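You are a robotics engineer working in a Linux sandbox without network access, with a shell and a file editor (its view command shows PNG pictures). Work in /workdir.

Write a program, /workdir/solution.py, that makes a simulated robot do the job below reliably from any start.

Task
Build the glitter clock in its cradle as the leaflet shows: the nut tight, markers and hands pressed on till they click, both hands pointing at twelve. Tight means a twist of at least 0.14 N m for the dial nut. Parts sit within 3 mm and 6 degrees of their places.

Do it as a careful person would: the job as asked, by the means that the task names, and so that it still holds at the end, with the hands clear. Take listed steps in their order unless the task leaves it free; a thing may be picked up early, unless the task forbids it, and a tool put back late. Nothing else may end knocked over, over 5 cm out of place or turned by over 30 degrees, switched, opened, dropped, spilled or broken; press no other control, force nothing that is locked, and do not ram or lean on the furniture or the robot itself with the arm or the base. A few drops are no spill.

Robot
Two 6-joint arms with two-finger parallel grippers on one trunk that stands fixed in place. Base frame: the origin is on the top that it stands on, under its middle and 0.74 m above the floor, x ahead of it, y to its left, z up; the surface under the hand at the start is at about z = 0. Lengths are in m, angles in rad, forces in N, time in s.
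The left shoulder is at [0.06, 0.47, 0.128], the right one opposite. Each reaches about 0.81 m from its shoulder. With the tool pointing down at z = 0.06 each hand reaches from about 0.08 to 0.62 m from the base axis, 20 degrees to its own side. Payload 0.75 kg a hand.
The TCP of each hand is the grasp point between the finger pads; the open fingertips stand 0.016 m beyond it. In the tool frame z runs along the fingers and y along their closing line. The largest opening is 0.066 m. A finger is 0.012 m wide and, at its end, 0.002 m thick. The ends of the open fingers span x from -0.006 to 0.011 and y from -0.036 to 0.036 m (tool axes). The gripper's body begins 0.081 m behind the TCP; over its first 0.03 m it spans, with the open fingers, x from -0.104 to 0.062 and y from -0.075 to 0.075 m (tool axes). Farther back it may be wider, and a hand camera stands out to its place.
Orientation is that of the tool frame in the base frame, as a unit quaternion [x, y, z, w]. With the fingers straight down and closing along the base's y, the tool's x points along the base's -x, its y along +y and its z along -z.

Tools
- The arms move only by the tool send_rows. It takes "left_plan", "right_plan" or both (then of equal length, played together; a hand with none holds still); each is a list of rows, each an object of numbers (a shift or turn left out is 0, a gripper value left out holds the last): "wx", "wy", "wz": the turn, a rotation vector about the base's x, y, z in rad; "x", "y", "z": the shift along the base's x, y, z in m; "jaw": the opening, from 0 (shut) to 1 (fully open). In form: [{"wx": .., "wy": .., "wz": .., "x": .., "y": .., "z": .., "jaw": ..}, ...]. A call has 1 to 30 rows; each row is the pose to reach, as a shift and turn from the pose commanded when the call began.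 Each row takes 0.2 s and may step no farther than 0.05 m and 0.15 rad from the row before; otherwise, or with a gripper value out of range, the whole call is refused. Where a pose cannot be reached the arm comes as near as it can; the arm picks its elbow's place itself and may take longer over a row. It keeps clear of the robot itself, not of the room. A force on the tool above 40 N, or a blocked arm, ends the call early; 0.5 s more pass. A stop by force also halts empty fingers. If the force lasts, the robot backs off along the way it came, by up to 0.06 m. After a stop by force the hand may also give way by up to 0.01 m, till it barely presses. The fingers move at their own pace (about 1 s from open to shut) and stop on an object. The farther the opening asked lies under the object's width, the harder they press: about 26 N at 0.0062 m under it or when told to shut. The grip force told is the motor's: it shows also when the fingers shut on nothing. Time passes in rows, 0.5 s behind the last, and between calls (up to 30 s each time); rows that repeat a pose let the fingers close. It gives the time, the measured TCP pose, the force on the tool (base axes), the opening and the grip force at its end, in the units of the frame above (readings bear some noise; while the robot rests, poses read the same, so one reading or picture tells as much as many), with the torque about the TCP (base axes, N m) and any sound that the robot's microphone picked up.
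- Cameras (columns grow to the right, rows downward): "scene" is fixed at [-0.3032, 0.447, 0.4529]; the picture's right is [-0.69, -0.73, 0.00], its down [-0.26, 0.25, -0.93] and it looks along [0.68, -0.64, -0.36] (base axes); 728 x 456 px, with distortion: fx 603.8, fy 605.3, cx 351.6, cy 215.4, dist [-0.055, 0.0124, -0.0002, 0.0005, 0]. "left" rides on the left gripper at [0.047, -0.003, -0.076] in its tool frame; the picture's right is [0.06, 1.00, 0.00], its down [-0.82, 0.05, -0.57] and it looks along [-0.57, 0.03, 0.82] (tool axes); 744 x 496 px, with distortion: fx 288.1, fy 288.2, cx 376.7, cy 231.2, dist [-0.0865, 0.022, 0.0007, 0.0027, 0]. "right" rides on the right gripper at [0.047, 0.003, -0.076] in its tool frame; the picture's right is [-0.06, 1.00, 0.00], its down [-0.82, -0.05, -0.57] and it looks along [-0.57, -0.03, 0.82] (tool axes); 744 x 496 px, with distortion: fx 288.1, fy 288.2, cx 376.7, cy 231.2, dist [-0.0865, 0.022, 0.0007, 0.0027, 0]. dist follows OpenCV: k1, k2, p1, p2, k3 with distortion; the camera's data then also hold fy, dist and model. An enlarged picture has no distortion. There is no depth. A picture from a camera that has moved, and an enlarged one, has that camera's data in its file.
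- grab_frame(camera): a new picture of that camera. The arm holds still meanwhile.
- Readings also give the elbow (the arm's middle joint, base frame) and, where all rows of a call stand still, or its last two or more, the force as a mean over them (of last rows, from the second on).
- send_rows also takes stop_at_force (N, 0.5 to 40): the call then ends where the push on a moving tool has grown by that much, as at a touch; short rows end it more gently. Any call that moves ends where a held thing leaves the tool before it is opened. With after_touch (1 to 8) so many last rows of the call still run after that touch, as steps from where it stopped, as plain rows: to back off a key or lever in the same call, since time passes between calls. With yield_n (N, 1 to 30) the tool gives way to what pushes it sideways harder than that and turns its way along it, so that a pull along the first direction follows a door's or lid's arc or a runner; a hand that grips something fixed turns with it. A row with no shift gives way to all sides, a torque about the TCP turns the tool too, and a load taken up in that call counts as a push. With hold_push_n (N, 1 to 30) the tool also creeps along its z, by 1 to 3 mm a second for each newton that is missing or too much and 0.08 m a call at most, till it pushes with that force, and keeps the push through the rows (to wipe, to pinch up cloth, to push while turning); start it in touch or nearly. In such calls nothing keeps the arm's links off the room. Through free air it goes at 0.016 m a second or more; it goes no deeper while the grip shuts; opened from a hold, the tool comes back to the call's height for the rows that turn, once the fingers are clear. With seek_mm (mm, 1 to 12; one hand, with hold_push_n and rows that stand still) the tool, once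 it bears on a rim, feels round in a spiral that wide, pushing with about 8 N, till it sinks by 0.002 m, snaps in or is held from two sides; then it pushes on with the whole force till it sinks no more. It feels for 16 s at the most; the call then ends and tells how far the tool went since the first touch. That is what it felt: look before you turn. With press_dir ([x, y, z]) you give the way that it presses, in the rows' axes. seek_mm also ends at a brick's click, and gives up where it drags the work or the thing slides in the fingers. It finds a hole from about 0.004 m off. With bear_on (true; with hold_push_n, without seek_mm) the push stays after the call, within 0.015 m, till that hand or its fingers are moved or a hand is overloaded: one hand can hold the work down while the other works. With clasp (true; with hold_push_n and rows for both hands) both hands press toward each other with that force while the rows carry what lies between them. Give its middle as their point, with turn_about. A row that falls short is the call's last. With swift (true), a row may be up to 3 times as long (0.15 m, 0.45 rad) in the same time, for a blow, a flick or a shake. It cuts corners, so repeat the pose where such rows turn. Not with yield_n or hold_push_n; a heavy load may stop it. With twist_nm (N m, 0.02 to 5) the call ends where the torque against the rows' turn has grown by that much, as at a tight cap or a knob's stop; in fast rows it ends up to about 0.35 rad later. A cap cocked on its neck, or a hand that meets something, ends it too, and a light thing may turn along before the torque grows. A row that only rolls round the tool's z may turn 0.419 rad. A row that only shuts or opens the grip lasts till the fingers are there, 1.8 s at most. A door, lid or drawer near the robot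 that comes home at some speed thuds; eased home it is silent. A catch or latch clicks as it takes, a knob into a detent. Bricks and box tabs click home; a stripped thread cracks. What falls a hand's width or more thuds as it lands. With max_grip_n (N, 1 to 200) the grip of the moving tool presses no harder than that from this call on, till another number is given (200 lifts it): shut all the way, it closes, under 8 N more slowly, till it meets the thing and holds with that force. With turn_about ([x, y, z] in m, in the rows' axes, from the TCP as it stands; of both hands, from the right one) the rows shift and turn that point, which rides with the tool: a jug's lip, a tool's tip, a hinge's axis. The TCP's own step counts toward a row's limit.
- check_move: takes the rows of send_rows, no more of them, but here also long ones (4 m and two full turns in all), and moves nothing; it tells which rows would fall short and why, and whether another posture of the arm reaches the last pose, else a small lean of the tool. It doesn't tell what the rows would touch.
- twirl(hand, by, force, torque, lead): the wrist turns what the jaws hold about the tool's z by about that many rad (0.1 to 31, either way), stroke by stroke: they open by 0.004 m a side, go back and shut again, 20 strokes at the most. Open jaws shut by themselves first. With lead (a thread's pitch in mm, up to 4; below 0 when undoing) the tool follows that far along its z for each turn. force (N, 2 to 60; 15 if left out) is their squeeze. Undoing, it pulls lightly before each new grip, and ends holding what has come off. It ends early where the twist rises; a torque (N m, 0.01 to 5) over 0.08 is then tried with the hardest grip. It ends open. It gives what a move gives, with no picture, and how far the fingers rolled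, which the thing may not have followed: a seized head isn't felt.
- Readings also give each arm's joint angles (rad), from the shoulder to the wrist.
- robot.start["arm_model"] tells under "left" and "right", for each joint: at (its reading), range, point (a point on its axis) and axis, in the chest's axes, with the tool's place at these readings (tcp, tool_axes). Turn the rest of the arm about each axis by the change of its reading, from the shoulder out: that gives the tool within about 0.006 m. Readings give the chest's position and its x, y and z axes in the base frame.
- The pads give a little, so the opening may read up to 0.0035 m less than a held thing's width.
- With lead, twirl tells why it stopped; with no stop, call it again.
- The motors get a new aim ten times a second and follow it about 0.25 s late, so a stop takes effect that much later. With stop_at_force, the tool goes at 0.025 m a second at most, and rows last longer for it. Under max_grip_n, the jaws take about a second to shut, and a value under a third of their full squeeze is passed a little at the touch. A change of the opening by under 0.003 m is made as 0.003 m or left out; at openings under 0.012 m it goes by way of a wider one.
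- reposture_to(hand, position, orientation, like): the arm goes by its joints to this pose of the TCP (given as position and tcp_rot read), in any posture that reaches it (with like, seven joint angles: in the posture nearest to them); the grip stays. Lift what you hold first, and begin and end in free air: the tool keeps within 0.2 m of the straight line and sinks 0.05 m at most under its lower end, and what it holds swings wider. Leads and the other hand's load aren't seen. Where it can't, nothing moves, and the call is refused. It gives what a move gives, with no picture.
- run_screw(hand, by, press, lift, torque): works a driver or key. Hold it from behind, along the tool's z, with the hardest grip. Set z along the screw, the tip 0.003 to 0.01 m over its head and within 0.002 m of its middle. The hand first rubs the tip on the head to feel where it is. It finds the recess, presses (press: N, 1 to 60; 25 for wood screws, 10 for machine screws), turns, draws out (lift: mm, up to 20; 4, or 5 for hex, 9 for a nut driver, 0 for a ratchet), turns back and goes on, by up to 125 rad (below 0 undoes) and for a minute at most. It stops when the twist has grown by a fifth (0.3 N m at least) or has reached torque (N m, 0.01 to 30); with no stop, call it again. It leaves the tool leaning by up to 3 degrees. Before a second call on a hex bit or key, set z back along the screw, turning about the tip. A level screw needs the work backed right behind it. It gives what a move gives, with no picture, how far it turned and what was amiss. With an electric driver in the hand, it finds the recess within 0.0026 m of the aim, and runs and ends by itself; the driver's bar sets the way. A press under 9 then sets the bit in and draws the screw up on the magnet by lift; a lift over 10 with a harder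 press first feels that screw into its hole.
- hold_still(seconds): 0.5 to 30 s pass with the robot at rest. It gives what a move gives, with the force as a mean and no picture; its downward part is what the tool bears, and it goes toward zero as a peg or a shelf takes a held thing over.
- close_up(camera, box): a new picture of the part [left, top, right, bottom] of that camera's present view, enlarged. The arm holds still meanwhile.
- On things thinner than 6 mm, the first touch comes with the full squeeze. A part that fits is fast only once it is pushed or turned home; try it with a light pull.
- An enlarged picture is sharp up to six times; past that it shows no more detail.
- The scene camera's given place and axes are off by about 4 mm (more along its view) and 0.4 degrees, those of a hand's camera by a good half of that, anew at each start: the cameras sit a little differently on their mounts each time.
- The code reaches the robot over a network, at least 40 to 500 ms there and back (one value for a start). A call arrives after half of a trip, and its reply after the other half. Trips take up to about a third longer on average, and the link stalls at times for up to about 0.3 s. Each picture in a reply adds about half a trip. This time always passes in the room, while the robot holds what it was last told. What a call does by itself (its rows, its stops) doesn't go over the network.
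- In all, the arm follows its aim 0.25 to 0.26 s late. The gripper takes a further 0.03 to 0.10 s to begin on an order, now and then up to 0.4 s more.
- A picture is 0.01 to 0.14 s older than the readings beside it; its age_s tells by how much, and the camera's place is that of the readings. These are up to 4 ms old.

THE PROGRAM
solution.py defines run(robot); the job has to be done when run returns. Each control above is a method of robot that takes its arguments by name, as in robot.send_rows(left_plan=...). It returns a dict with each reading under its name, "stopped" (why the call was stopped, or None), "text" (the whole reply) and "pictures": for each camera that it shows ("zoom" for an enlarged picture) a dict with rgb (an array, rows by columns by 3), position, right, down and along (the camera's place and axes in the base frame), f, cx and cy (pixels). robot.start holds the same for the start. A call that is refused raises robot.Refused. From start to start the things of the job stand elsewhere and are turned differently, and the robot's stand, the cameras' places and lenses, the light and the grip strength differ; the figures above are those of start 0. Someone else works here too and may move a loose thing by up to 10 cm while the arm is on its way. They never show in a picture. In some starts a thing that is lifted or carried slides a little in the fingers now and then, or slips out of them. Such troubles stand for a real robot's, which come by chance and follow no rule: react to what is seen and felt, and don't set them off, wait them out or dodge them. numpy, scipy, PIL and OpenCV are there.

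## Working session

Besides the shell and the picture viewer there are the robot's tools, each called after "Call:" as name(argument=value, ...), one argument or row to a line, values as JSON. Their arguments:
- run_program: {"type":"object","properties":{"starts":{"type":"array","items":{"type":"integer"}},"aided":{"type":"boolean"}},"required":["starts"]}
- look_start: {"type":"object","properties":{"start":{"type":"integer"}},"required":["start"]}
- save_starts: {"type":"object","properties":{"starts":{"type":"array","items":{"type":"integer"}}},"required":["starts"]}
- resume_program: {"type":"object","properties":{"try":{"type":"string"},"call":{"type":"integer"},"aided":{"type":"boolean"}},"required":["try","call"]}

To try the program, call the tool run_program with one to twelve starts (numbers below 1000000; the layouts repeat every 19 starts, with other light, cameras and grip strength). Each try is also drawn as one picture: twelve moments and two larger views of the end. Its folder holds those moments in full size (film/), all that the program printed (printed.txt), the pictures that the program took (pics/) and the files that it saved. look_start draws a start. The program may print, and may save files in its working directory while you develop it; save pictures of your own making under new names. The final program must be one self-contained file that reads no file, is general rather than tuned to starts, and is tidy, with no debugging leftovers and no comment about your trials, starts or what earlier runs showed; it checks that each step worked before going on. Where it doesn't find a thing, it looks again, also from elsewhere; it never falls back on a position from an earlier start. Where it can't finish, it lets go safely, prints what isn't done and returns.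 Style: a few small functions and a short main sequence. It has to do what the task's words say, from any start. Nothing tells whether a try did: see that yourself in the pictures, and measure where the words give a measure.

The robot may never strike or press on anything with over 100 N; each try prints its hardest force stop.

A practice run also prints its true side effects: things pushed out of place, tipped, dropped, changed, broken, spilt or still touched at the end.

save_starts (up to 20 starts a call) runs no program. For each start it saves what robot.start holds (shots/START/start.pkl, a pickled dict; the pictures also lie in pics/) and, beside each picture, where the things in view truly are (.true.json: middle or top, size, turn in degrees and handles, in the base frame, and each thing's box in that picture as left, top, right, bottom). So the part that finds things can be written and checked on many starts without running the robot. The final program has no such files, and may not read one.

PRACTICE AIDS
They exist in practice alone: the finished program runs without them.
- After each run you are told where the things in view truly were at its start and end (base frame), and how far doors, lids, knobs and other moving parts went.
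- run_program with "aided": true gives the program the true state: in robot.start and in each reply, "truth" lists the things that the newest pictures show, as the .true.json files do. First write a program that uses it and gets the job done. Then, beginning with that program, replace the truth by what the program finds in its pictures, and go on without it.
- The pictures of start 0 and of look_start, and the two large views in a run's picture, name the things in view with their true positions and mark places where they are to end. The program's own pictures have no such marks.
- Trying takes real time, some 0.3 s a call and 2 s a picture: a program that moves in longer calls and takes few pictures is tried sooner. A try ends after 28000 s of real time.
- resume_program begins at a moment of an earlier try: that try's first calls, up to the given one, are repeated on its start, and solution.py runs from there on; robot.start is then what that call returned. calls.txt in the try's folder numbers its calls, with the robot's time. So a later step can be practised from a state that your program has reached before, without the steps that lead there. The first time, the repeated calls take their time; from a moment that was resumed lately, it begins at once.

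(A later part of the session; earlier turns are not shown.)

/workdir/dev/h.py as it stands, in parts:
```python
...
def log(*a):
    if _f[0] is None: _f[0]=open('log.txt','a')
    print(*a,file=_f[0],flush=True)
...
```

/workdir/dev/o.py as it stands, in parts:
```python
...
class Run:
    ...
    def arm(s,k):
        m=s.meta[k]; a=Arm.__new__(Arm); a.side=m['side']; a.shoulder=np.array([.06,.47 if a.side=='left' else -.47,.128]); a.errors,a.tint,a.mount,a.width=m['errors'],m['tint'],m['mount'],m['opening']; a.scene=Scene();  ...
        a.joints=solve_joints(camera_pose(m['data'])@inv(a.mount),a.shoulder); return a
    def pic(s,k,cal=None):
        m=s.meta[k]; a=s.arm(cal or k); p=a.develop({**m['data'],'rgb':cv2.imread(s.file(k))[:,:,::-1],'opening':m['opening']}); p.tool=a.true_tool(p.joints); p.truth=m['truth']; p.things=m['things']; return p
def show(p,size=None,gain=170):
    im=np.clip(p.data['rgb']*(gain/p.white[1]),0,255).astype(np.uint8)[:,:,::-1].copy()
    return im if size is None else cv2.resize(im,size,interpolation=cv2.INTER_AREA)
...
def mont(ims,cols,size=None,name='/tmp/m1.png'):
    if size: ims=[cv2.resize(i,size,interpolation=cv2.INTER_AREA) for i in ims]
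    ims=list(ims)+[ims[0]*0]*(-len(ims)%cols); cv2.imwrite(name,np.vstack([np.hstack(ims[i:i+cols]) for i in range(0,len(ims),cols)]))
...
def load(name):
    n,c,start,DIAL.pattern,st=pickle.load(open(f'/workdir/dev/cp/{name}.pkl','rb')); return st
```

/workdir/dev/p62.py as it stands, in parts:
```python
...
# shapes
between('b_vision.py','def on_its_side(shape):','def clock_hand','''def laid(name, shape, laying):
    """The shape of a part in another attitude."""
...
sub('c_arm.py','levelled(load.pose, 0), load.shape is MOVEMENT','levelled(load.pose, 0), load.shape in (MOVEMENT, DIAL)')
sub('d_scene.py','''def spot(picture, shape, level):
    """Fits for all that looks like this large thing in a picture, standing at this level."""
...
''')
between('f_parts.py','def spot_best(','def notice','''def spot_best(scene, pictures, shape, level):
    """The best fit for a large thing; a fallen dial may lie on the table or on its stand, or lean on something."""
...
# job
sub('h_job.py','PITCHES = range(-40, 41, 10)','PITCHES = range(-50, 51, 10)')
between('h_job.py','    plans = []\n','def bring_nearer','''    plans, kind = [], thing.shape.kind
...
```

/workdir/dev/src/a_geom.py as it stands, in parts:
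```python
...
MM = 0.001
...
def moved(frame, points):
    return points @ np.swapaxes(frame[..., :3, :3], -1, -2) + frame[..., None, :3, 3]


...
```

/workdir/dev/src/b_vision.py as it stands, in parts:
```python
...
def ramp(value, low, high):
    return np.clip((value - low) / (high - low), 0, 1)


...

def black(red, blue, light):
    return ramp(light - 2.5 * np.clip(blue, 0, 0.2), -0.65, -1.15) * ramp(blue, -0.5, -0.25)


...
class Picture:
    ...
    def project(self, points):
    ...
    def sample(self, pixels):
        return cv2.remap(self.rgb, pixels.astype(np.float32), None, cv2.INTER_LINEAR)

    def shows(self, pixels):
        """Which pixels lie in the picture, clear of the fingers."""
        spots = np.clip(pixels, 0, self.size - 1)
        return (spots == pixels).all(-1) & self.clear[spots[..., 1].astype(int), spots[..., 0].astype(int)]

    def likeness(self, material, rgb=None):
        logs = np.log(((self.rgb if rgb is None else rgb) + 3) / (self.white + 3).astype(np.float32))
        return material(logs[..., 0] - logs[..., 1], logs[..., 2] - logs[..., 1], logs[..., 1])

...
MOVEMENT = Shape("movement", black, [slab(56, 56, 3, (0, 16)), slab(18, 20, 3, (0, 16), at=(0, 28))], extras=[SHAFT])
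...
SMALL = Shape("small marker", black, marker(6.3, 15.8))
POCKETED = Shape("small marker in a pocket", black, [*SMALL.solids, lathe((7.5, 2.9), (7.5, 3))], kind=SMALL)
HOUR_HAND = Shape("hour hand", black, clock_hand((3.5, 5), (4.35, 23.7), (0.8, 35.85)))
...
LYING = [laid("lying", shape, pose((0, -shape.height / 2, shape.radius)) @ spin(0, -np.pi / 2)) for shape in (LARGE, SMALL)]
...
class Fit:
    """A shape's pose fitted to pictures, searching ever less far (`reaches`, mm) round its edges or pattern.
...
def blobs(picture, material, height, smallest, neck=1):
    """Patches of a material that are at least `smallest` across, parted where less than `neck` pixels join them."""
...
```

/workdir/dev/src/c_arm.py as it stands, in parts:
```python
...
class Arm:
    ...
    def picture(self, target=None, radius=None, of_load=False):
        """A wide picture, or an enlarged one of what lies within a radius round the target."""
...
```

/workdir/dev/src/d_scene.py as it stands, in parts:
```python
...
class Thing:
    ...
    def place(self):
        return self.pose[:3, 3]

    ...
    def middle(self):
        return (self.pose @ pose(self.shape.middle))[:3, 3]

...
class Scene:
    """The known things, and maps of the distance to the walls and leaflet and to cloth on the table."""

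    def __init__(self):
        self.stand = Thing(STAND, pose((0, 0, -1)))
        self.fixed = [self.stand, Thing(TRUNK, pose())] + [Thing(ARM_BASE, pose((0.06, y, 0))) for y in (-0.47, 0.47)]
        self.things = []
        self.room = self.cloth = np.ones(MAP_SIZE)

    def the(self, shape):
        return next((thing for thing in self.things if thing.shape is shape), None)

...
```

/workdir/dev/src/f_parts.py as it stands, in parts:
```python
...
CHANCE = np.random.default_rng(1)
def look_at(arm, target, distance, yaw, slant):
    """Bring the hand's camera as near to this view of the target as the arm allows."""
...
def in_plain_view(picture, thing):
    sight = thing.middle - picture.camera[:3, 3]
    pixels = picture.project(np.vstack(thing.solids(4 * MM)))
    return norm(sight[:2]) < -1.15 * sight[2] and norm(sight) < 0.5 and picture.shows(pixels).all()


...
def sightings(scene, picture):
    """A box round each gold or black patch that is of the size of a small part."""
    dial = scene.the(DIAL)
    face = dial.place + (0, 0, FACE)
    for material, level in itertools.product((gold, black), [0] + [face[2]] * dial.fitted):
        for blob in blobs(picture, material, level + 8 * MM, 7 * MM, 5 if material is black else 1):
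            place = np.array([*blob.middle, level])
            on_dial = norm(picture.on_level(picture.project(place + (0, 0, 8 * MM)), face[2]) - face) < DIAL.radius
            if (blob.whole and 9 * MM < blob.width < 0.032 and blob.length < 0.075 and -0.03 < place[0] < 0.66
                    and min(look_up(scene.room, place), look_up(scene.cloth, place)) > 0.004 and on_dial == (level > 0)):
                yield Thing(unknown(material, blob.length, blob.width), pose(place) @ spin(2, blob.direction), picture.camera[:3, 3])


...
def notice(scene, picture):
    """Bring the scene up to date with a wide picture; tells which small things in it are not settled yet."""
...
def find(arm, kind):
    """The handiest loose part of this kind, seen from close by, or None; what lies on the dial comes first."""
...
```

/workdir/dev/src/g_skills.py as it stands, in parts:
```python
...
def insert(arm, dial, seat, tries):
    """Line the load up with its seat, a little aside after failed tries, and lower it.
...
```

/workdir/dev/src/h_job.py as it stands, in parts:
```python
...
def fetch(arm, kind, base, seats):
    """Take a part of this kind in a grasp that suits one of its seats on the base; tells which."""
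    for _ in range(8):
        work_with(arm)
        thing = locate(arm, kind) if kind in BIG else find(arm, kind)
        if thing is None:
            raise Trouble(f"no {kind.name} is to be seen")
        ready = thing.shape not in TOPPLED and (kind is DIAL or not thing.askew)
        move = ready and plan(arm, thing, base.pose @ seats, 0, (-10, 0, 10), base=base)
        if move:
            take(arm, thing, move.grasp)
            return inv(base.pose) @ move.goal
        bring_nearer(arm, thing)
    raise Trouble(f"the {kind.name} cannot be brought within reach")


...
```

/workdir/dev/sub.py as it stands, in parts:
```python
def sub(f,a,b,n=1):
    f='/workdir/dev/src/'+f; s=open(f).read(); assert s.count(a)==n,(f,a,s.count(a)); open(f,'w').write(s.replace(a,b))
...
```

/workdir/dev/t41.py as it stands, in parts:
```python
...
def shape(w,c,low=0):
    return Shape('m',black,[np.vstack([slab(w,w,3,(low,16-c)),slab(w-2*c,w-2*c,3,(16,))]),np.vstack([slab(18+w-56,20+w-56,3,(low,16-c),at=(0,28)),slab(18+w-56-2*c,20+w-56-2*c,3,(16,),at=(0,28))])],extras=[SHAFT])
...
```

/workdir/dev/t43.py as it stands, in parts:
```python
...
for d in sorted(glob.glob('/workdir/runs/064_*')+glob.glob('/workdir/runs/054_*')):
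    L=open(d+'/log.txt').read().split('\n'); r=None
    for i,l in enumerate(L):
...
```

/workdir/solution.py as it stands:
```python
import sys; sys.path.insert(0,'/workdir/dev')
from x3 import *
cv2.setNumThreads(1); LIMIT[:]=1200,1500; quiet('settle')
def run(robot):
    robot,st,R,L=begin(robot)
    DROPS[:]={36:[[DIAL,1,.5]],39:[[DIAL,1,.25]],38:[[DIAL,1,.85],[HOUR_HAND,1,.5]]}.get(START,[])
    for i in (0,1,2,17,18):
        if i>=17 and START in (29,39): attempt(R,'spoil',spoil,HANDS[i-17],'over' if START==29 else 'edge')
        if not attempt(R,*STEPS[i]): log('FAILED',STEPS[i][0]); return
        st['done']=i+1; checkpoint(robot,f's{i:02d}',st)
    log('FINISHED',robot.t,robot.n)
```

View /tmp/m1.png

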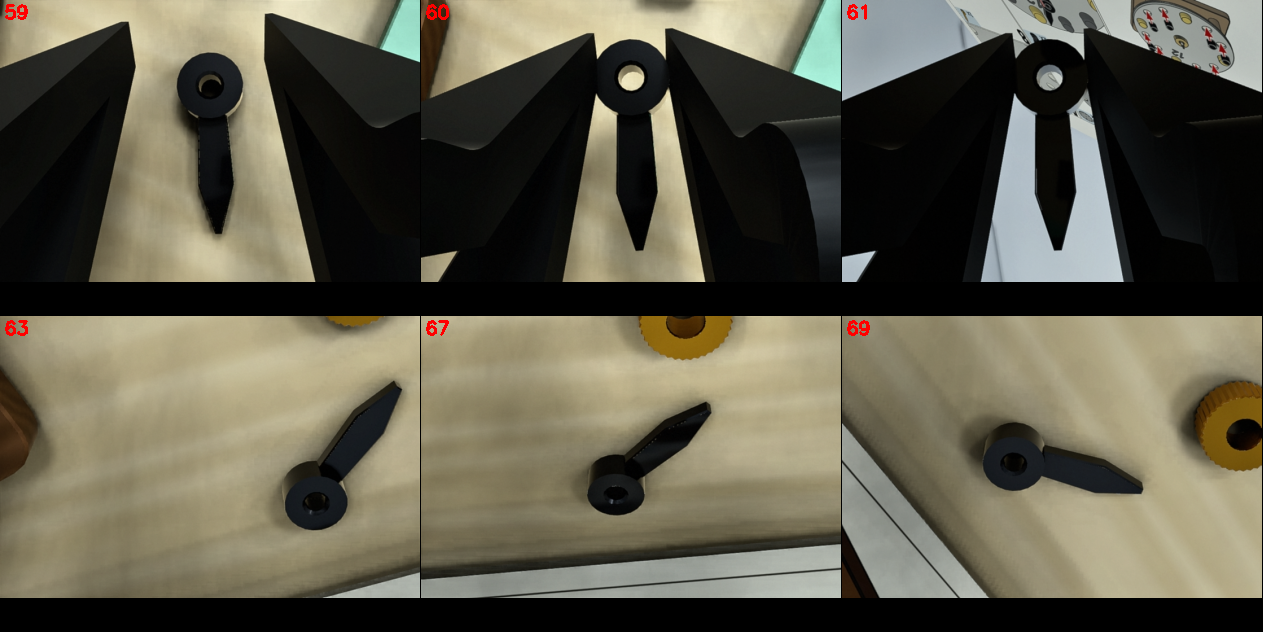

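```bash
cd /workdir/dev; cat sub.py; cat > p63.py <<'EOF'
from sub import *
sub('d_scene.py','''        self.things = []
        self.room''','''        self.things, self.missing = [], None
        self.room''')
sub('d_scene.py','''    """The known things, and maps of the distance to the walls and leaflet and to cloth on the table."""''',
'''    """The known things, maps of the distance to the walls and leaflet and to cloth, and a lost part's material."""''')
sub('f_parts.py','''    """A box round each gold or black patch that is of the size of a small part."""''',
'''    """A box round each gold or black patch that is of the size of a small part, or may be a piece of a lost one."""''')
sub('f_parts.py','''            if (blob.whole and 9 * MM < blob.width < 0.032 and blob.length < 0.075 and -0.03 < place[0] < 0.66
''','''            piece = material is scene.missing and blob.width > 6 * MM and norm((place - face)[:2]) < 0.14
            if ((piece or blob.whole and blob.width > 9 * MM) and blob.width < 0.032 and blob.length < 0.075 and -0.03 < place[0] < 0.66
''')
open('/workdir/dev/src/f_parts.py','a').write('''

def comb(arm, kind):
    """Find a lost part on or beside the clock, where only a piece of it may show."""
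    scene, known = arm.scene, list(arm.scene.things)
    try:
        scene.missing = kind.material
        for yaw in CHANCE.uniform(-20, 20) + np.array([-70, 0, 70]):
            look_at(arm, scene.the(DIAL).middle, 0.24, yaw * DEG, 25)
            notice(scene, arm.picture())
        return find(arm, kind)
    finally:
        scene.missing, scene.things = None, [thing for thing in scene.things if thing in known or thing.shape.name != "unknown"]
''')
sub('h_job.py','''else find(arm, kind)
''','''else find(arm, kind) or comb(arm, kind)
''')
EOF
python3 p63.py; cat > t63.py <<'EOF'
from o import *
r=Run('065_start38'); st=load('065_start38_s02'); R=st['R'] if 'R' in st else None
print(st.keys())
EOF
python3 t63.py; cat x2.py
```

```text
def sub(f,a,b,n=1):
    f='/workdir/dev/src/'+f; s=open(f).read(); assert s.count(a)==n,(f,a,s.count(a)); open(f,'w').write(s.replace(a,b))
def between(f,a,b,new):
    f='/workdir/dev/src/'+f; s=open(f).read(); i=s.index(a); j=s.index(b,i+1) if b else len(s); open(f,'w').write(s[:i]+new+s[j:])
dict_keys(['R', 'L', 'done'])
"""dev main: the job with a checkpoint after each step; resumes from the checkpoint it is started at"""
import sys; sys.path.insert(0,'/workdir/dev')
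from h import *
import h_job
from h_job import *
del log
import builtins,traceback
_l=builtins.log
def quiet(*tags): builtins.log=lambda *a: None if str(a[0]).strip().startswith(tags) else _l(*a)
np.set_printoptions(linewidth=200,formatter={'float':lambda v:f'{v:5.1f}'})
def T(robot,names=('adle',' nut','dial','ment')):
    robot.grab_frame(camera='right'); log('      TRUTH',[(x['name'][-6:],x['centre'],x['yaw'],x['tilt']) for x in robot.truth if x['name'][-4:] in names])
def begin(robot):
    robot=Counted(robot)
    if robot.start['t']>1:
        name,st,r=restore(robot); R,L=st['R'],st['L']
        for a in(L,R):
            for k,v in dict(aimed=a.joints,snapped=False,shunned=[],rounds=0,held_width=0).items(): a.__dict__.setdefault(k,v)
            a.note(r)
        for t in R.scene.things: t.__dict__.setdefault('setbacks',0); t.__dict__.setdefault('askew',False); t.__dict__.setdefault('turned',0)
        R.scene.__dict__.setdefault('stand',R.scene.fixed[-1])
    else:
        scene=Scene(); R,L=Arm(robot,'right',scene),Arm(robot,'left',scene); st=dict(R=R,L=L,done=0)
    R.partner,L.partner=L,R
    return robot,st,R,L
def go(robot,st,R,steps=None):
    for i in steps or range(st['done'],len(STEPS)):
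        t0=time.process_time()
        try: ok=attempt(R,*STEPS[i])
        except Exception: log(traceback.format_exc()); raise
        log('  cpu',round(time.process_time()-t0,1))
        if not ok: log('FAILED',STEPS[i][0]); attempt(R,'clear',withdraw); return
        st['done']=i+1; checkpoint(robot,f's{i:02d}',st)
    attempt(R,'clear',withdraw); log('FINISHED',robot.t,robot.n)
```

```bash
cd /workdir/dev; sed -i "s/R.scene.__dict__.setdefault('stand',R.scene.fixed\[-1\])/R.scene.__dict__.setdefault('missing',None)/" x2.py; cat > t63.py <<'EOF'
from o import *
np.set_printoptions(precision=1,suppress=True)
r=Run('065_start38'); 
for k in (211,213):
  for miss in (None,black):
    sc=load('065_start38_s02')['R'].scene; sc.missing=miss
    print(k,miss and 'black',[(t.shape.material.__name__,t.middle*1e3,t.shape.size*1e3) for t in notice(sc,r.pic(k)) if norm((t.place-sc.the(DIAL).place)[:2])<.14])
for name in ('064_start33','064_start34','064_start37'):
  r=Run(name); ks=[k for k,m in r.meta.items() if m['data']['f']<300 and m['side']=='right']
  n=0
  for k in ks[-14:]:
    p=r.pic(k); out=[]
    for miss in (None,black,gold):
      sc=load(name+'_s17')['R'].scene; sc.missing=miss
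      out.append([(t.shape.material.__name__,(t.middle*1e3).round().tolist()) for t in notice(sc,p) if norm((t.place-sc.the(DIAL).place)[:2])<.14 and (miss is None or t.shape.material is miss)])
    print(name,k,[len(o) for o in out])
EOF
python3 t63.py
```

```text
211 None [('gold', array([ 320.9, -140.4,    8. ]), array([17.3, 14.5, 16. ])), ('black', array([ 284.7, -197.8,    8. ]), array([17.9, 15.5, 16. ]))]
211 black [('gold', array([ 320.9, -140.4,    8. ]), array([17.3, 14.5, 16. ])), ('black', array([ 284.7, -197.8,    8. ]), array([17.9, 15.5, 16. ]))]
213 None [('gold', array([ 321. , -140.3,    8. ]), array([21.2, 13.9, 16. ]))]
213 black [('gold', array([ 321. , -140.3,    8. ]), array([21.2, 13.9, 16. ]))]
064_start33 206 [0, 0, 0]
064_start33 214 [0, 0, 0]
064_start33 216 [0, 0, 0]
064_start33 224 [0, 0, 0]
064_start33 226 [0, 0, 0]
064_start33 228 [0, 0, 0]
064_start33 233 [0, 1, 0]
064_start33 235 [1, 2, 0]
064_start33 243 [0, 0, 0]
064_start33 245 [0, 1, 0]
064_start33 255 [0, 0, 0]
064_start33 257 [0, 0, 0]
064_start33 262 [0, 0, 0]
064_start33 264 [0, 1, 0]
064_start34 302 [0, 0, 0]
064_start34 304 [0, 0, 0]
064_start34 306 [0, 3, 0]
064_start34 308 [0, 3, 0]
064_start34 310 [0, 1, 0]
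064_start34 315 [0, 2, 0]
064_start34 317 [0, 2, 0]
064_start34 319 [0, 1, 0]
064_start34 324 [0, 2, 0]
064_start34 326 [0, 0, 0]
064_start34 342 [0, 0, 0]
064_start34 344 [0, 0, 0]
064_start34 353 [0, 0, 0]
064_start34 355 [0, 0, 0]
064_start37 255 [0, 0, 0]
064_start37 266 [0, 0, 0]
064_start37 268 [0, 0, 0]
064_start37 270 [0, 0, 0]
064_start37 275 [0, 1, 0]
064_start37 277 [0, 0, 0]
064_start37 285 [0, 0, 0]
064_start37 287 [0, 0, 0]
064_start37 292 [0, 1, 0]
064_start37 294 [0, 1, 0]
064_start37 304 [0, 0, 0]
064_start37 306 [0, 0, 0]
064_start37 315 [0, 0, 0]
064_start37 317 [0, 0, 0]
```

```bash
cd /workdir/dev; cat > t63b.py <<'EOF'
from o import *
import f_parts
np.set_printoptions(precision=1,suppress=True)
r=Run('065_start38'); ims=[]
_s=f_parts.sightings
def S(scene,p):
    im=show(p); im[~p.clear]//=2; im[(p.likeness(black)>.5)&p.clear]=(0,0,255); ims.append(im)
    f=scene.the(DIAL).place+(0,0,FACE)
    for b in blobs(p,black,f[2]+8*MM,4*MM,5): print(b.middle*1e3,round(b.width*1e3,1),round(b.length*1e3,1),b.whole,round(b.area*1e6), norm(b.middle-f[:2]))
    return _s(scene,p)
f_parts.sightings=S
for k in (211,213):
    sc=load('065_start38_s02')['R'].scene; sc.missing=black; notice(sc,r.pic(k)); print()
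mont(ims,2)
EOF
python3 t63b.py
```

```text
[ 611.9 -224.7] 8.1 15.0 False 89 0.20309022375429292
[ 611.  -214.3] 5.5 6.1 True 23 0.20306978767580736
[ 614.4 -179. ] 7.2 7.9 True 42 0.21314709614825633
[ 611.7 -189.9] 8.2 12.9 True 82 0.20791066543542483
[ 496.5 -321.9] 5.1 14.3 True 49 0.1218438893784324
[ 497.3 -305.8] 3.8 9.5 True 25 0.11185608035382394
[ 497.8 -290.5] 3.3 8.0 True 19 0.10359308471851841
[ 552.7 -268. ] 63.4 88.3 False 4626 0.14686215186509885
[637.  -93.7] 90.0 134.4 False 7109 0.2690822006313009
[ 459.7 -559.2] 116.2 190.3 False 12926 0.3262536424378442
[ 407.3 -242.1] 140.2 153.2 False 17454 0.005594530236800553
[ 209.2 -445.2] 6.5 26.6 False 109 0.2888077168370148
[ 299.9 -201.8] 12.3 14.2 True 139 0.11478510438910597
[356.7 -13.6] 11.3 19.6 True 168 0.2294045537876828
[320.4 -50.2] 11.1 17.6 True 139 0.2067365124329396
[ 265.9 -151.8] 13.2 15.9 True 158 0.16667777457385133
[321.4 -13.4] 11.1 19.6 True 150 0.24007611260965675
[288.2 -53.6] 6.5 12.1 False 61 0.21963018005238635

[367.7 -37.2] 3.3 7.7 False 19 0.2039440764893105
[332.  -36.2] 4.3 9.5 False 35 0.2149577074629365
[599.3 -40.9] 5.6 12.2 True 50 0.27300487469523443
[468.9 -43.8] 11.8 16.8 False 159 0.20207301342520997
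[564.6 -44.8] 5.2 10.4 True 37 0.24702367097239952
[330.7 -65.9] 10.7 17.7 True 134 0.18811453129951253
[294.5 -66. ] 10.6 17.7 True 135 0.2057954557237548
[567. -74.] 7.0 9.6 True 44 0.22682762417799213
[543.8 -96.3] 4.3 9.6 True 31 0.19461593856177956
[539.3 -90.3] 20.7 74.7 False 803 0.19595318341877757
[ 361.9 -123.5] 3.7 7.2 True 22 0.12280541760006158
[183.4 -65.8] 92.6 136.4 False 6123 0.2832624630476404
[690.5 -67. ] 121.4 189.9 False 13482 0.3285931231405062
[ 678.1 -293.3] 9.5 21.1 True 170 0.2747576211299755
[ 561.8 -300.5] 4.6 34.6 False 110 0.1652962629868287
[ 691.8 -318.1] 10.1 22.1 True 185 0.29399975250805604
[ 626.7 -320.7] 4.3 9.1 True 33 0.2331220218395137
[ 410.6 -240.4] 152.7 154.0 False 17522 0.003817113442805072
[ 653.3 -329.4] 13.6 42.6 True 289 0.2610392005690221
[ 669.4 -363.6] 9.5 20.0 True 155 0.28939522260315825
[ 507.4 -331.7] 5.3 50.5 False 196 0.13651773912320977
[ 642.5 -368.9] 9.0 17.5 True 122 0.26802666928231283
[ 673.7 -429.2] 9.1 30.0 False 199 0.3270469562498406
```

View /tmp/m1.png

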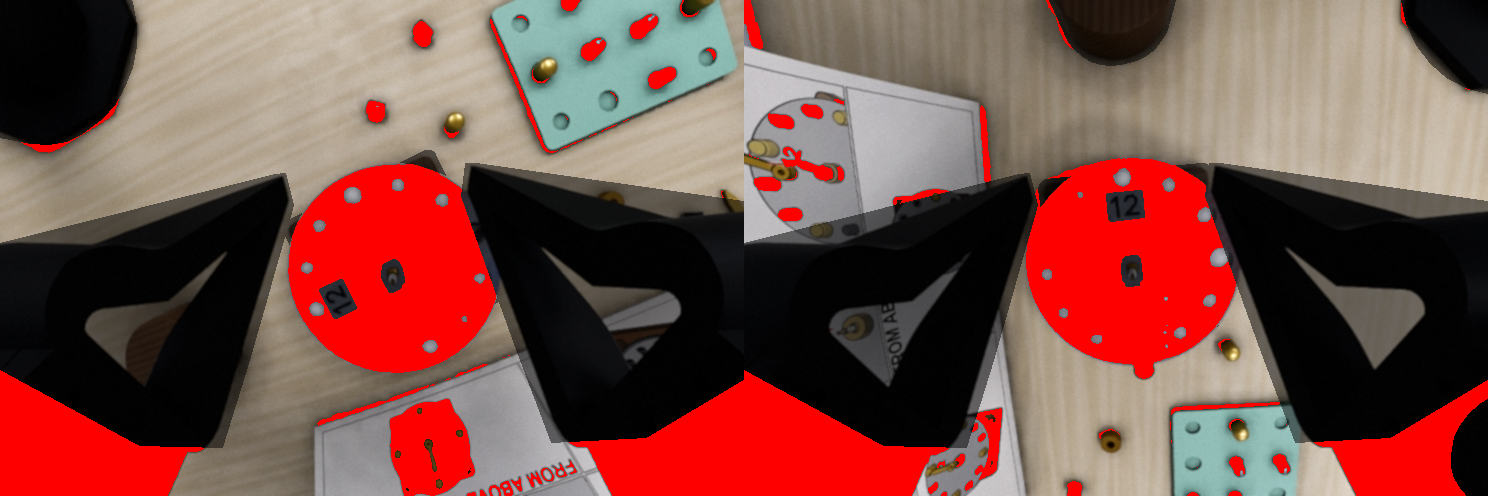

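```bash
cd /workdir; grep -h "inspected hour hand" runs/06[0-5]*/log.txt runs/05[5-9]*/log.txt | awk '{print $NF}' | tr '\n' ' '; echo; cd dev; cat > t63c.py <<'EOF'
from o import *
np.set_printoptions(precision=2,suppress=True,linewidth=200)
import re
for d in sorted(glob.glob('/workdir/runs/06[04]*')+glob.glob('/workdir/runs/05[6-9]*')):
    name=os.path.basename(d)
    cps=sorted(glob.glob(f'/workdir/dev/cp/{name}_s1[6-8].pkl'))
    if not cps: continue
    try: st=load(os.path.basename(cps[0])[:-4]); r=Run(name)
    except Exception as e: print(name,e); continue
    sc=st['R'].scene; dial=sc.the(DIAL); txt=open(d+'/log.txt').read()
    i=txt.find('inspected hour hand')
    if i<0: continue
    ks=[int(k) for k in re.findall(r'pic (\d+) call',txt[:i])]
    wide=[k for k in ks if r.meta[k]['data']['f']<300 and r.meta[k]['side']=='right' and k>ks[-1]-60]
    out=[]
    for k in ks[-2:]+wide:
        p=r.pic(k)
        if k in wide and not in_plain_view(p,dial): continue
        ring=MM*np.array([(a*np.sin(t),a*np.cos(t),10) for a in (25,35,45) for t in np.linspace(.7,2*np.pi-.7,30)])
        px=p.project(moved(dial.pose,ring)); ok=p.shows(px)
        L=p.likeness(lambda r,b,l:l,p.sample(px[None]))[0][ok]; B=p.likeness(black,p.sample(px[None]))[0][ok]
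        pts=np.array([t.middle for t in sc.things if t.fitted and t.shape is SMALL]) if k in wide else moved(dial.pose,MM*np.array([(0,y,25) for y in range(10,28,3)]))
        px=p.project(pts); ok=p.shows(px); M=p.likeness(lambda r,b,l:l,p.sample(px[None]))[0][ok]
        if len(M) and len(L): out.append(('w' if k in wide else 'z')+f' {np.percentile(L,5):.2f} {np.median(L):.2f} b{np.median(B):.1f} m{np.median(M):.2f}')
    print(name,' | '.join(out[:4]))
EOF
python3 t63c.py
```

```text
0.69 0.73 0.66 0.68 0.61 0.62 0.6 0.66 0.71 0.66 0.77 0.6 0.51 0.67 0.57 0.6 0.71 0.73 0.53 0.71 0.66 0.68 0.7 0.61 0.67 0.65 0.66 0.7 0.69 
059_start25 z -1.22 -0.44 b0.6 m-3.25 | z -0.87 -0.57 b0.8 m-3.29
064_start33 z -0.36 -0.12 b0.0 m-3.10 | z -0.26 -0.07 b0.0 m-2.55
064_start34 z -0.47 -0.25 b0.2 m-3.09 | z -0.84 -0.45 b0.6 m-1.64 | w -0.78 -0.57 b0.8 m-1.38
064_start35 z -0.44 -0.22 b0.1 m-3.04 | z -0.81 -0.43 b0.6 m-2.91
064_start36 z -0.29 -0.10 b0.0 m-2.88 | z -0.86 -0.64 b1.0 m-2.09
064_start37 z -0.36 -0.18 b0.1 m-2.20 | z -0.88 -0.51 b0.7 m-2.99
064_start38 z -0.34 -0.13 b0.0 m-2.89 | z -0.27 -0.07 b0.0 m-2.77
```

```bash
cd /workdir/dev; grep -n "things" h.py | cut -c1-400; cat > t63d.py <<'EOF'
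from o import *
import re
np.set_printoptions(precision=2,suppress=True,linewidth=200)
def jet(red,blue,light): return ramp(light,-1.0,-1.4)*ramp(blue,-0.5,-0.25)
def black2(red,blue,light): return black(red,blue,light)+jet(red,blue,light)/2
SH={s.name:s for s in (MOVEMENT,SMALL,POCKETED,HOUR_HAND,*LYING)}
res={}
for name in ('064_start33','064_start34','064_start36','064_start37','064_start38'):
    r=Run(name); txt=open(r.dir+'/log.txt').read()
    for k,tag in re.findall(r'pic (\d+) call[^\n]*\n +(hover|hold|inspected \w+)',txt):
        k=int(k); p=r.pic(k); c=[]
        for t in p.things:
            if t[0] in SH and SH[t[0]].material is black:
                c.append((norm(p.project(moved(t[1],SH[t[0]].middle[None]))[0]-p.size/2)/p.size[1],t))
        if not c: continue
        d,t=min(c,key=lambda e:e[0])
        if d>.15: continue
        s=SH[t[0]]; out=[]
        for m in (black,black2):
            s2=copy.copy(s); s2.material=m
            out.append(Fit([p],s2,t[1],(2,2,.7,1.5,3,4),(4,2.5,1.5,1,.7)))
        res.setdefault((tag,s.name),[]).append([out[0].match,out[1].match,norm((out[0].pose-out[1].pose)[:2,3])*1e3])
for k,v in res.items():
    v=np.array(v); print(k,len(v),'mean',v.mean(0),'min',v.min(0),'max',v.max(0))
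EOF
python3 t63d.py
```

```text
51:    with open('meta.pkl','ab') as f: pickle.dump(dict(k=_k[0],side=arm.side,opening=arm.width,errors=arm.errors,tint=arm.tint,mount=arm.mount,data={k:v for k,v in data.items() if k!='rgb'},truth=arm.robot.truth,things=[(t.shape.name,t.pose) for t in arm.scene.things],pattern=b_vision.DIAL.pattern if _k[0]%50==1 else None),f)
('hover', 'movement') 1 mean [0.59 0.59 0.  ] min [0.59 0.59 0.  ] max [0.59 0.59 0.  ]
('hover', 'lying small marker') 1 mean [0.99 0.99 0.01] min [0.99 0.99 0.01] max [0.99 0.99 0.01]
('hold', 'small marker') 1 mean [0.98 0.98 0.  ] min [0.98 0.98 0.  ] max [0.98 0.98 0.  ]
('hover', 'small marker in a pocket') 1 mean [0.82 0.82 0.  ] min [0.82 0.82 0.  ] max [0.82 0.82 0.  ]
('hover', 'hour hand') 1 mean [0.76 0.76 0.  ] min [0.76 0.76 0.  ] max [0.76 0.76 0.  ]
```

```bash
cd /workdir/dev; grep -A1 -m3 "pic 1[0-9][0-9] " ../runs/064_start33/log.txt | head; sed -i 's/    if d>.15: continue/    pass/; s/        if d>.15: continue/        if d>.3: continue/' t63d.py; python3 - <<'EOF'
import sys; sys.path.insert(0,'/workdir/dev')
from o import *
r=Run('064_start33'); print(len(r.meta)); p=r.pic(150); print(p.things[:3], p.size)
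EOF
```

```text
  pic 100 call 365 t 629.1
  pic 101 call 367 t 634.0
  pic 102 call 368 t 634.0
   recognise [('nut', 0.18), ('large marker', 0.71), ('minute hand', 0.15), ('lying large marker', 0.49), ('lying large marker', 0.47)]
273
[('dial', array([[-0.98  , -0.1988, -0.0029,  0.4041],
       [ 0.1988, -0.98  , -0.0029, -0.2338],
       [-0.0023, -0.0035,  1.    ,  0.0422],
       [ 0.    ,  0.    ,  0.    ,  1.    ]])), ('cradle', array([[-0.9797, -0.2006, -0.002 ,  0.4043],
       [ 0.2006, -0.9797, -0.0046, -0.2337],
       [-0.001 , -0.0049,  1.    ,  0.0007],
       [ 0.    ,  0.    ,  0.    ,  1.    ]])), ('movement', array([[-0.9797, -0.2006, -0.002 ,  0.4042],
       [ 0.2006, -0.9797, -0.0046, -0.2338],
       [-0.001 , -0.0049,  1.    ,  0.03  ],
       [ 0.    ,  0.    ,  0.    ,  1.    ]]))] [744 496]
```

```bash
cd /workdir/dev; sed -i 's/    pass$/        pass/' t63d.py; grep -n "pass\|d>" t63d.py; sed -i 's/^ *pass$/        if d>.3: print(k,tag,t[0],round(d,2)); continue/' t63d.py; python3 t63d.py | tail -30
```

```text
17:            pass
('hover', 'movement') 1 mean [0.59 0.59 0.  ] min [0.59 0.59 0.  ] max [0.59 0.59 0.  ]
('hover', 'lying small marker') 1 mean [0.99 0.99 0.01] min [0.99 0.99 0.01] max [0.99 0.99 0.01]
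('hold', 'small marker') 1 mean [0.98 0.98 0.  ] min [0.98 0.98 0.  ] max [0.98 0.98 0.  ]
('hover', 'small marker in a pocket') 1 mean [0.82 0.82 0.  ] min [0.82 0.82 0.  ] max [0.82 0.82 0.  ]
('hover', 'hour hand') 1 mean [0.76 0.76 0.  ] min [0.76 0.76 0.  ] max [0.76 0.76 0.  ]
```

```bash
cd /workdir/dev; grep -c "hover" ../runs/064_start33/log.txt; grep -B1 -m4 "hover" ../runs/064_start33/log.txt; cat t63d.py | sed -n 8,26p
```

```text
24
  pic 27 call 53 t 93.7
   hover [  0.2   0.1   0.3  -0.1   1.8  -1.0] 0.6
--
  pic 39 call 85 t 154.9
   hover [  0.4  -0.1  -0.1   2.1  -1.8   0.1] 0.94
--
  pic 56 call 137 t 242.8
   hover [  0.1  -0.5  -0.1  -0.3   0.0   0.2] 0.58
--
  pic 73 call 255 t 446.3
   hover [  0.0  -0.0  -0.1  -2.6  -0.0  -3.1] 0.68
for name in ('064_start33','064_start34','064_start36','064_start37','064_start38'):
    r=Run(name); txt=open(r.dir+'/log.txt').read()
    for k,tag in re.findall(r'pic (\d+) call[^\n]*\n +(hover|hold|inspected \w+)',txt):
        k=int(k); p=r.pic(k); c=[]
        for t in p.things:
            if t[0] in SH and SH[t[0]].material is black:
                c.append((norm(p.project(moved(t[1],SH[t[0]].middle[None]))[0]-p.size/2)/p.size[1],t))
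        if not c: continue
        d,t=min(c,key=lambda e:e[0])
        if d>.3: print(k,tag,t[0],round(d,2)); continue
        s=SH[t[0]]; out=[]
        for m in (black,black2):
            s2=copy.copy(s); s2.material=m
            out.append(Fit([p],s2,t[1],(2,2,.7,1.5,3,4),(4,2.5,1.5,1,.7)))
        res.setdefault((tag,s.name),[]).append([out[0].match,out[1].match,norm((out[0].pose-out[1].pose)[:2,3])*1e3])
for k,v in res.items():
    v=np.array(v); print(k,len(v),'mean',v.mean(0),'min',v.min(0),'max',v.max(0))
```

```bash
cd /workdir/dev; python3 - <<'EOF'
import re
txt=open('/workdir/runs/064_start33/log.txt').read()
print(len(re.findall(r'pic (\d+) call[^\n]*\n +(hover|hold|inspected \w+)',txt)))
EOF
sed -i 's/        if not c: continue/        if not c: print("none",k,[t[0] for t in p.things][:6]); continue/' t63d.py; python3 t63d.py | head -8 | cut -c1-200
```

```text
95
none 28 ['dial', 'cradle', 'movement', 'tray', 'unknown', 'unknown']
none 29 ['dial', 'cradle', 'movement', 'tray', 'unknown', 'unknown']
none 31 ['dial', 'cradle', 'movement', 'tray', 'unknown', 'unknown']
none 34 ['dial', 'cradle', 'movement', 'tray', 'unknown', 'unknown']
none 39 ['dial', 'cradle', 'movement', 'tray', 'unknown', 'unknown']
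none 40 ['dial', 'cradle', 'movement', 'tray', 'unknown', 'unknown']
none 41 ['dial', 'cradle', 'movement', 'tray', 'unknown', 'unknown']
none 43 ['dial', 'cradle', 'movement', 'tray', 'unknown', 'unknown']Traceback (most recent call last):
  File "/workdir/dev/t63d.py", line 15, in <module>
    if not c: print("none",k,[t[0] for t in p.things][:6]); continue
              ~~~~~^^^^^^^^^^^^^^^^^^^^^^^^^^^^^^^^^^^^^^^
BrokenPipeError: [Errno 32] Broken pipe
```

```bash
cd /workdir/dev; sed -i 's/for m in (black,black2):/for m in (black2,black):/; s/print("none".*); continue/continue/' t63d.py; python3 t63d.py | grep "^(" | cut -c1-200
```

```text
('hover', 'movement') 6 mean [0.62 0.6  0.01] min [0.59 0.53 0.  ] max [0.66 0.65 0.03]
('hold', 'movement') 49 mean [0.21 0.2  0.02] min [0. 0. 0.] max [0.84 0.84 0.18]
('inspected movement', 'movement') 5 mean [0.5  0.47 0.04] min [0.34 0.28 0.  ] max [0.61 0.56 0.1 ]
('inspected dial', 'movement') 5 mean [0.11 0.11 0.09] min [0.08 0.09 0.  ] max [0.14 0.14 0.44]
('hover', 'lying small marker') 37 mean [0.84 0.83 0.02] min [0. 0. 0.] max [0.99 0.99 0.22]
('hold', 'small marker') 215 mean [0.85 0.84 0.02] min [0. 0. 0.] max [1.04 1.03 0.53]
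('hover', 'small marker') 29 mean [0.66 0.65 0.03] min [0.36 0.36 0.  ] max [0.81 0.79 0.12]
('hover', 'small marker in a pocket') 16 mean [0.8 0.8 0. ] min [0.58 0.58 0.  ] max [0.84 0.84 0.04]
('hover', 'hour hand') 25 mean [0.21 0.21 0.03] min [0.01 0.01 0.  ] max [0.76 0.76 0.2 ]
('hold', 'hour hand') 32 mean [0.57 0.57 0.01] min [0.16 0.16 0.  ] max [1.   1.   0.11]
('inspected hour', 'hour hand') 5 mean [0.71 0.64 0.03] min [0.66 0.57 0.  ] max [0.77 0.72 0.08]
('inspected minute', 'hour hand') 3 mean [0.19 0.07 0.24] min [0.12 0.06 0.01] max [0.29 0.09 0.38]
```

```bash
cd /workdir/dev; cat > p64.py <<'EOF'
from sub import *
sub('b_vision.py','''def black(red, blue, light):
    return ramp(light - 2.5 * np.clip(blue, 0, 0.2), -0.65, -1.15) * ramp(blue, -0.5, -0.25)
''','''def jet(red, blue, light):
    """Black that stands out even on a dimly lit dial."""
    return ramp(light, -1.0, -1.4) * ramp(blue, -0.5, -0.25)


def black(red, blue, light):
    return ramp(light - 2.5 * np.clip(blue, 0, 0.2), -0.65, -1.15) * ramp(blue, -0.5, -0.25) + jet(red, blue, light) / 2
''')
sub('f_parts.py','''        for blob in blobs(picture, material, level + 8 * MM, 7 * MM, 5 if material is black else 1):
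''','''        colour, neck = (gold, 1) if material is gold else (jet if level else black, 5)
        for blob in blobs(picture, colour, level + 8 * MM, 7 * MM, neck):
''')
EOF
python3 p64.py; python3 t63.py | cut -c1-250 | awk 'NR<=4 || !/\[0, 0, 0\]/'
```

```text
211 None [('gold', array([ 320.9, -140.4,    8. ]), array([17.3, 14.5, 16. ])), ('black', array([ 284.7, -197.8,    8. ]), array([17.9, 15.5, 16. ]))]
211 black [('gold', array([ 320.9, -140.4,    8. ]), array([17.3, 14.5, 16. ])), ('black', array([ 284.7, -197.8,    8. ]), array([17.9, 15.5, 16. ])), ('black', array([ 408.2, -182.8,   60. ]), array([20.3,  8.7, 16. ]))]
213 None [('gold', array([ 321. , -140.3,    8. ]), array([21.2, 13.9, 16. ])), ('black', array([ 406.5, -173.6,   60. ]), array([43.6, 14. , 16. ]))]
213 black [('gold', array([ 321. , -140.3,    8. ]), array([21.2, 13.9, 16. ])), ('black', array([ 406.5, -173.6,   60. ]), array([43.6, 14. , 16. ]))]
064_start33 235 [1, 1, 0]
064_start34 308 [0, 1, 0]
064_start34 315 [0, 1, 0]
064_start34 324 [0, 1, 0]
064_start37 275 [0, 1, 0]
```

```bash
cd /workdir; cp dev/full_stub.py solution.py; cat solution.py; rm -rf dev/src_066; cp -r dev/src dev/src_066; df -h /workdir | tail -1; nproc
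```

```text
import sys; sys.path.insert(0,'/workdir/dev')
from x2 import *
cv2.setNumThreads(1); LIMIT[:]=2600,4000; quiet('settle')
def run(robot):
    robot,st,R,L=begin(robot); go(robot,st,R)
/dev/vda        252G   13G   69G  16% /
2
```

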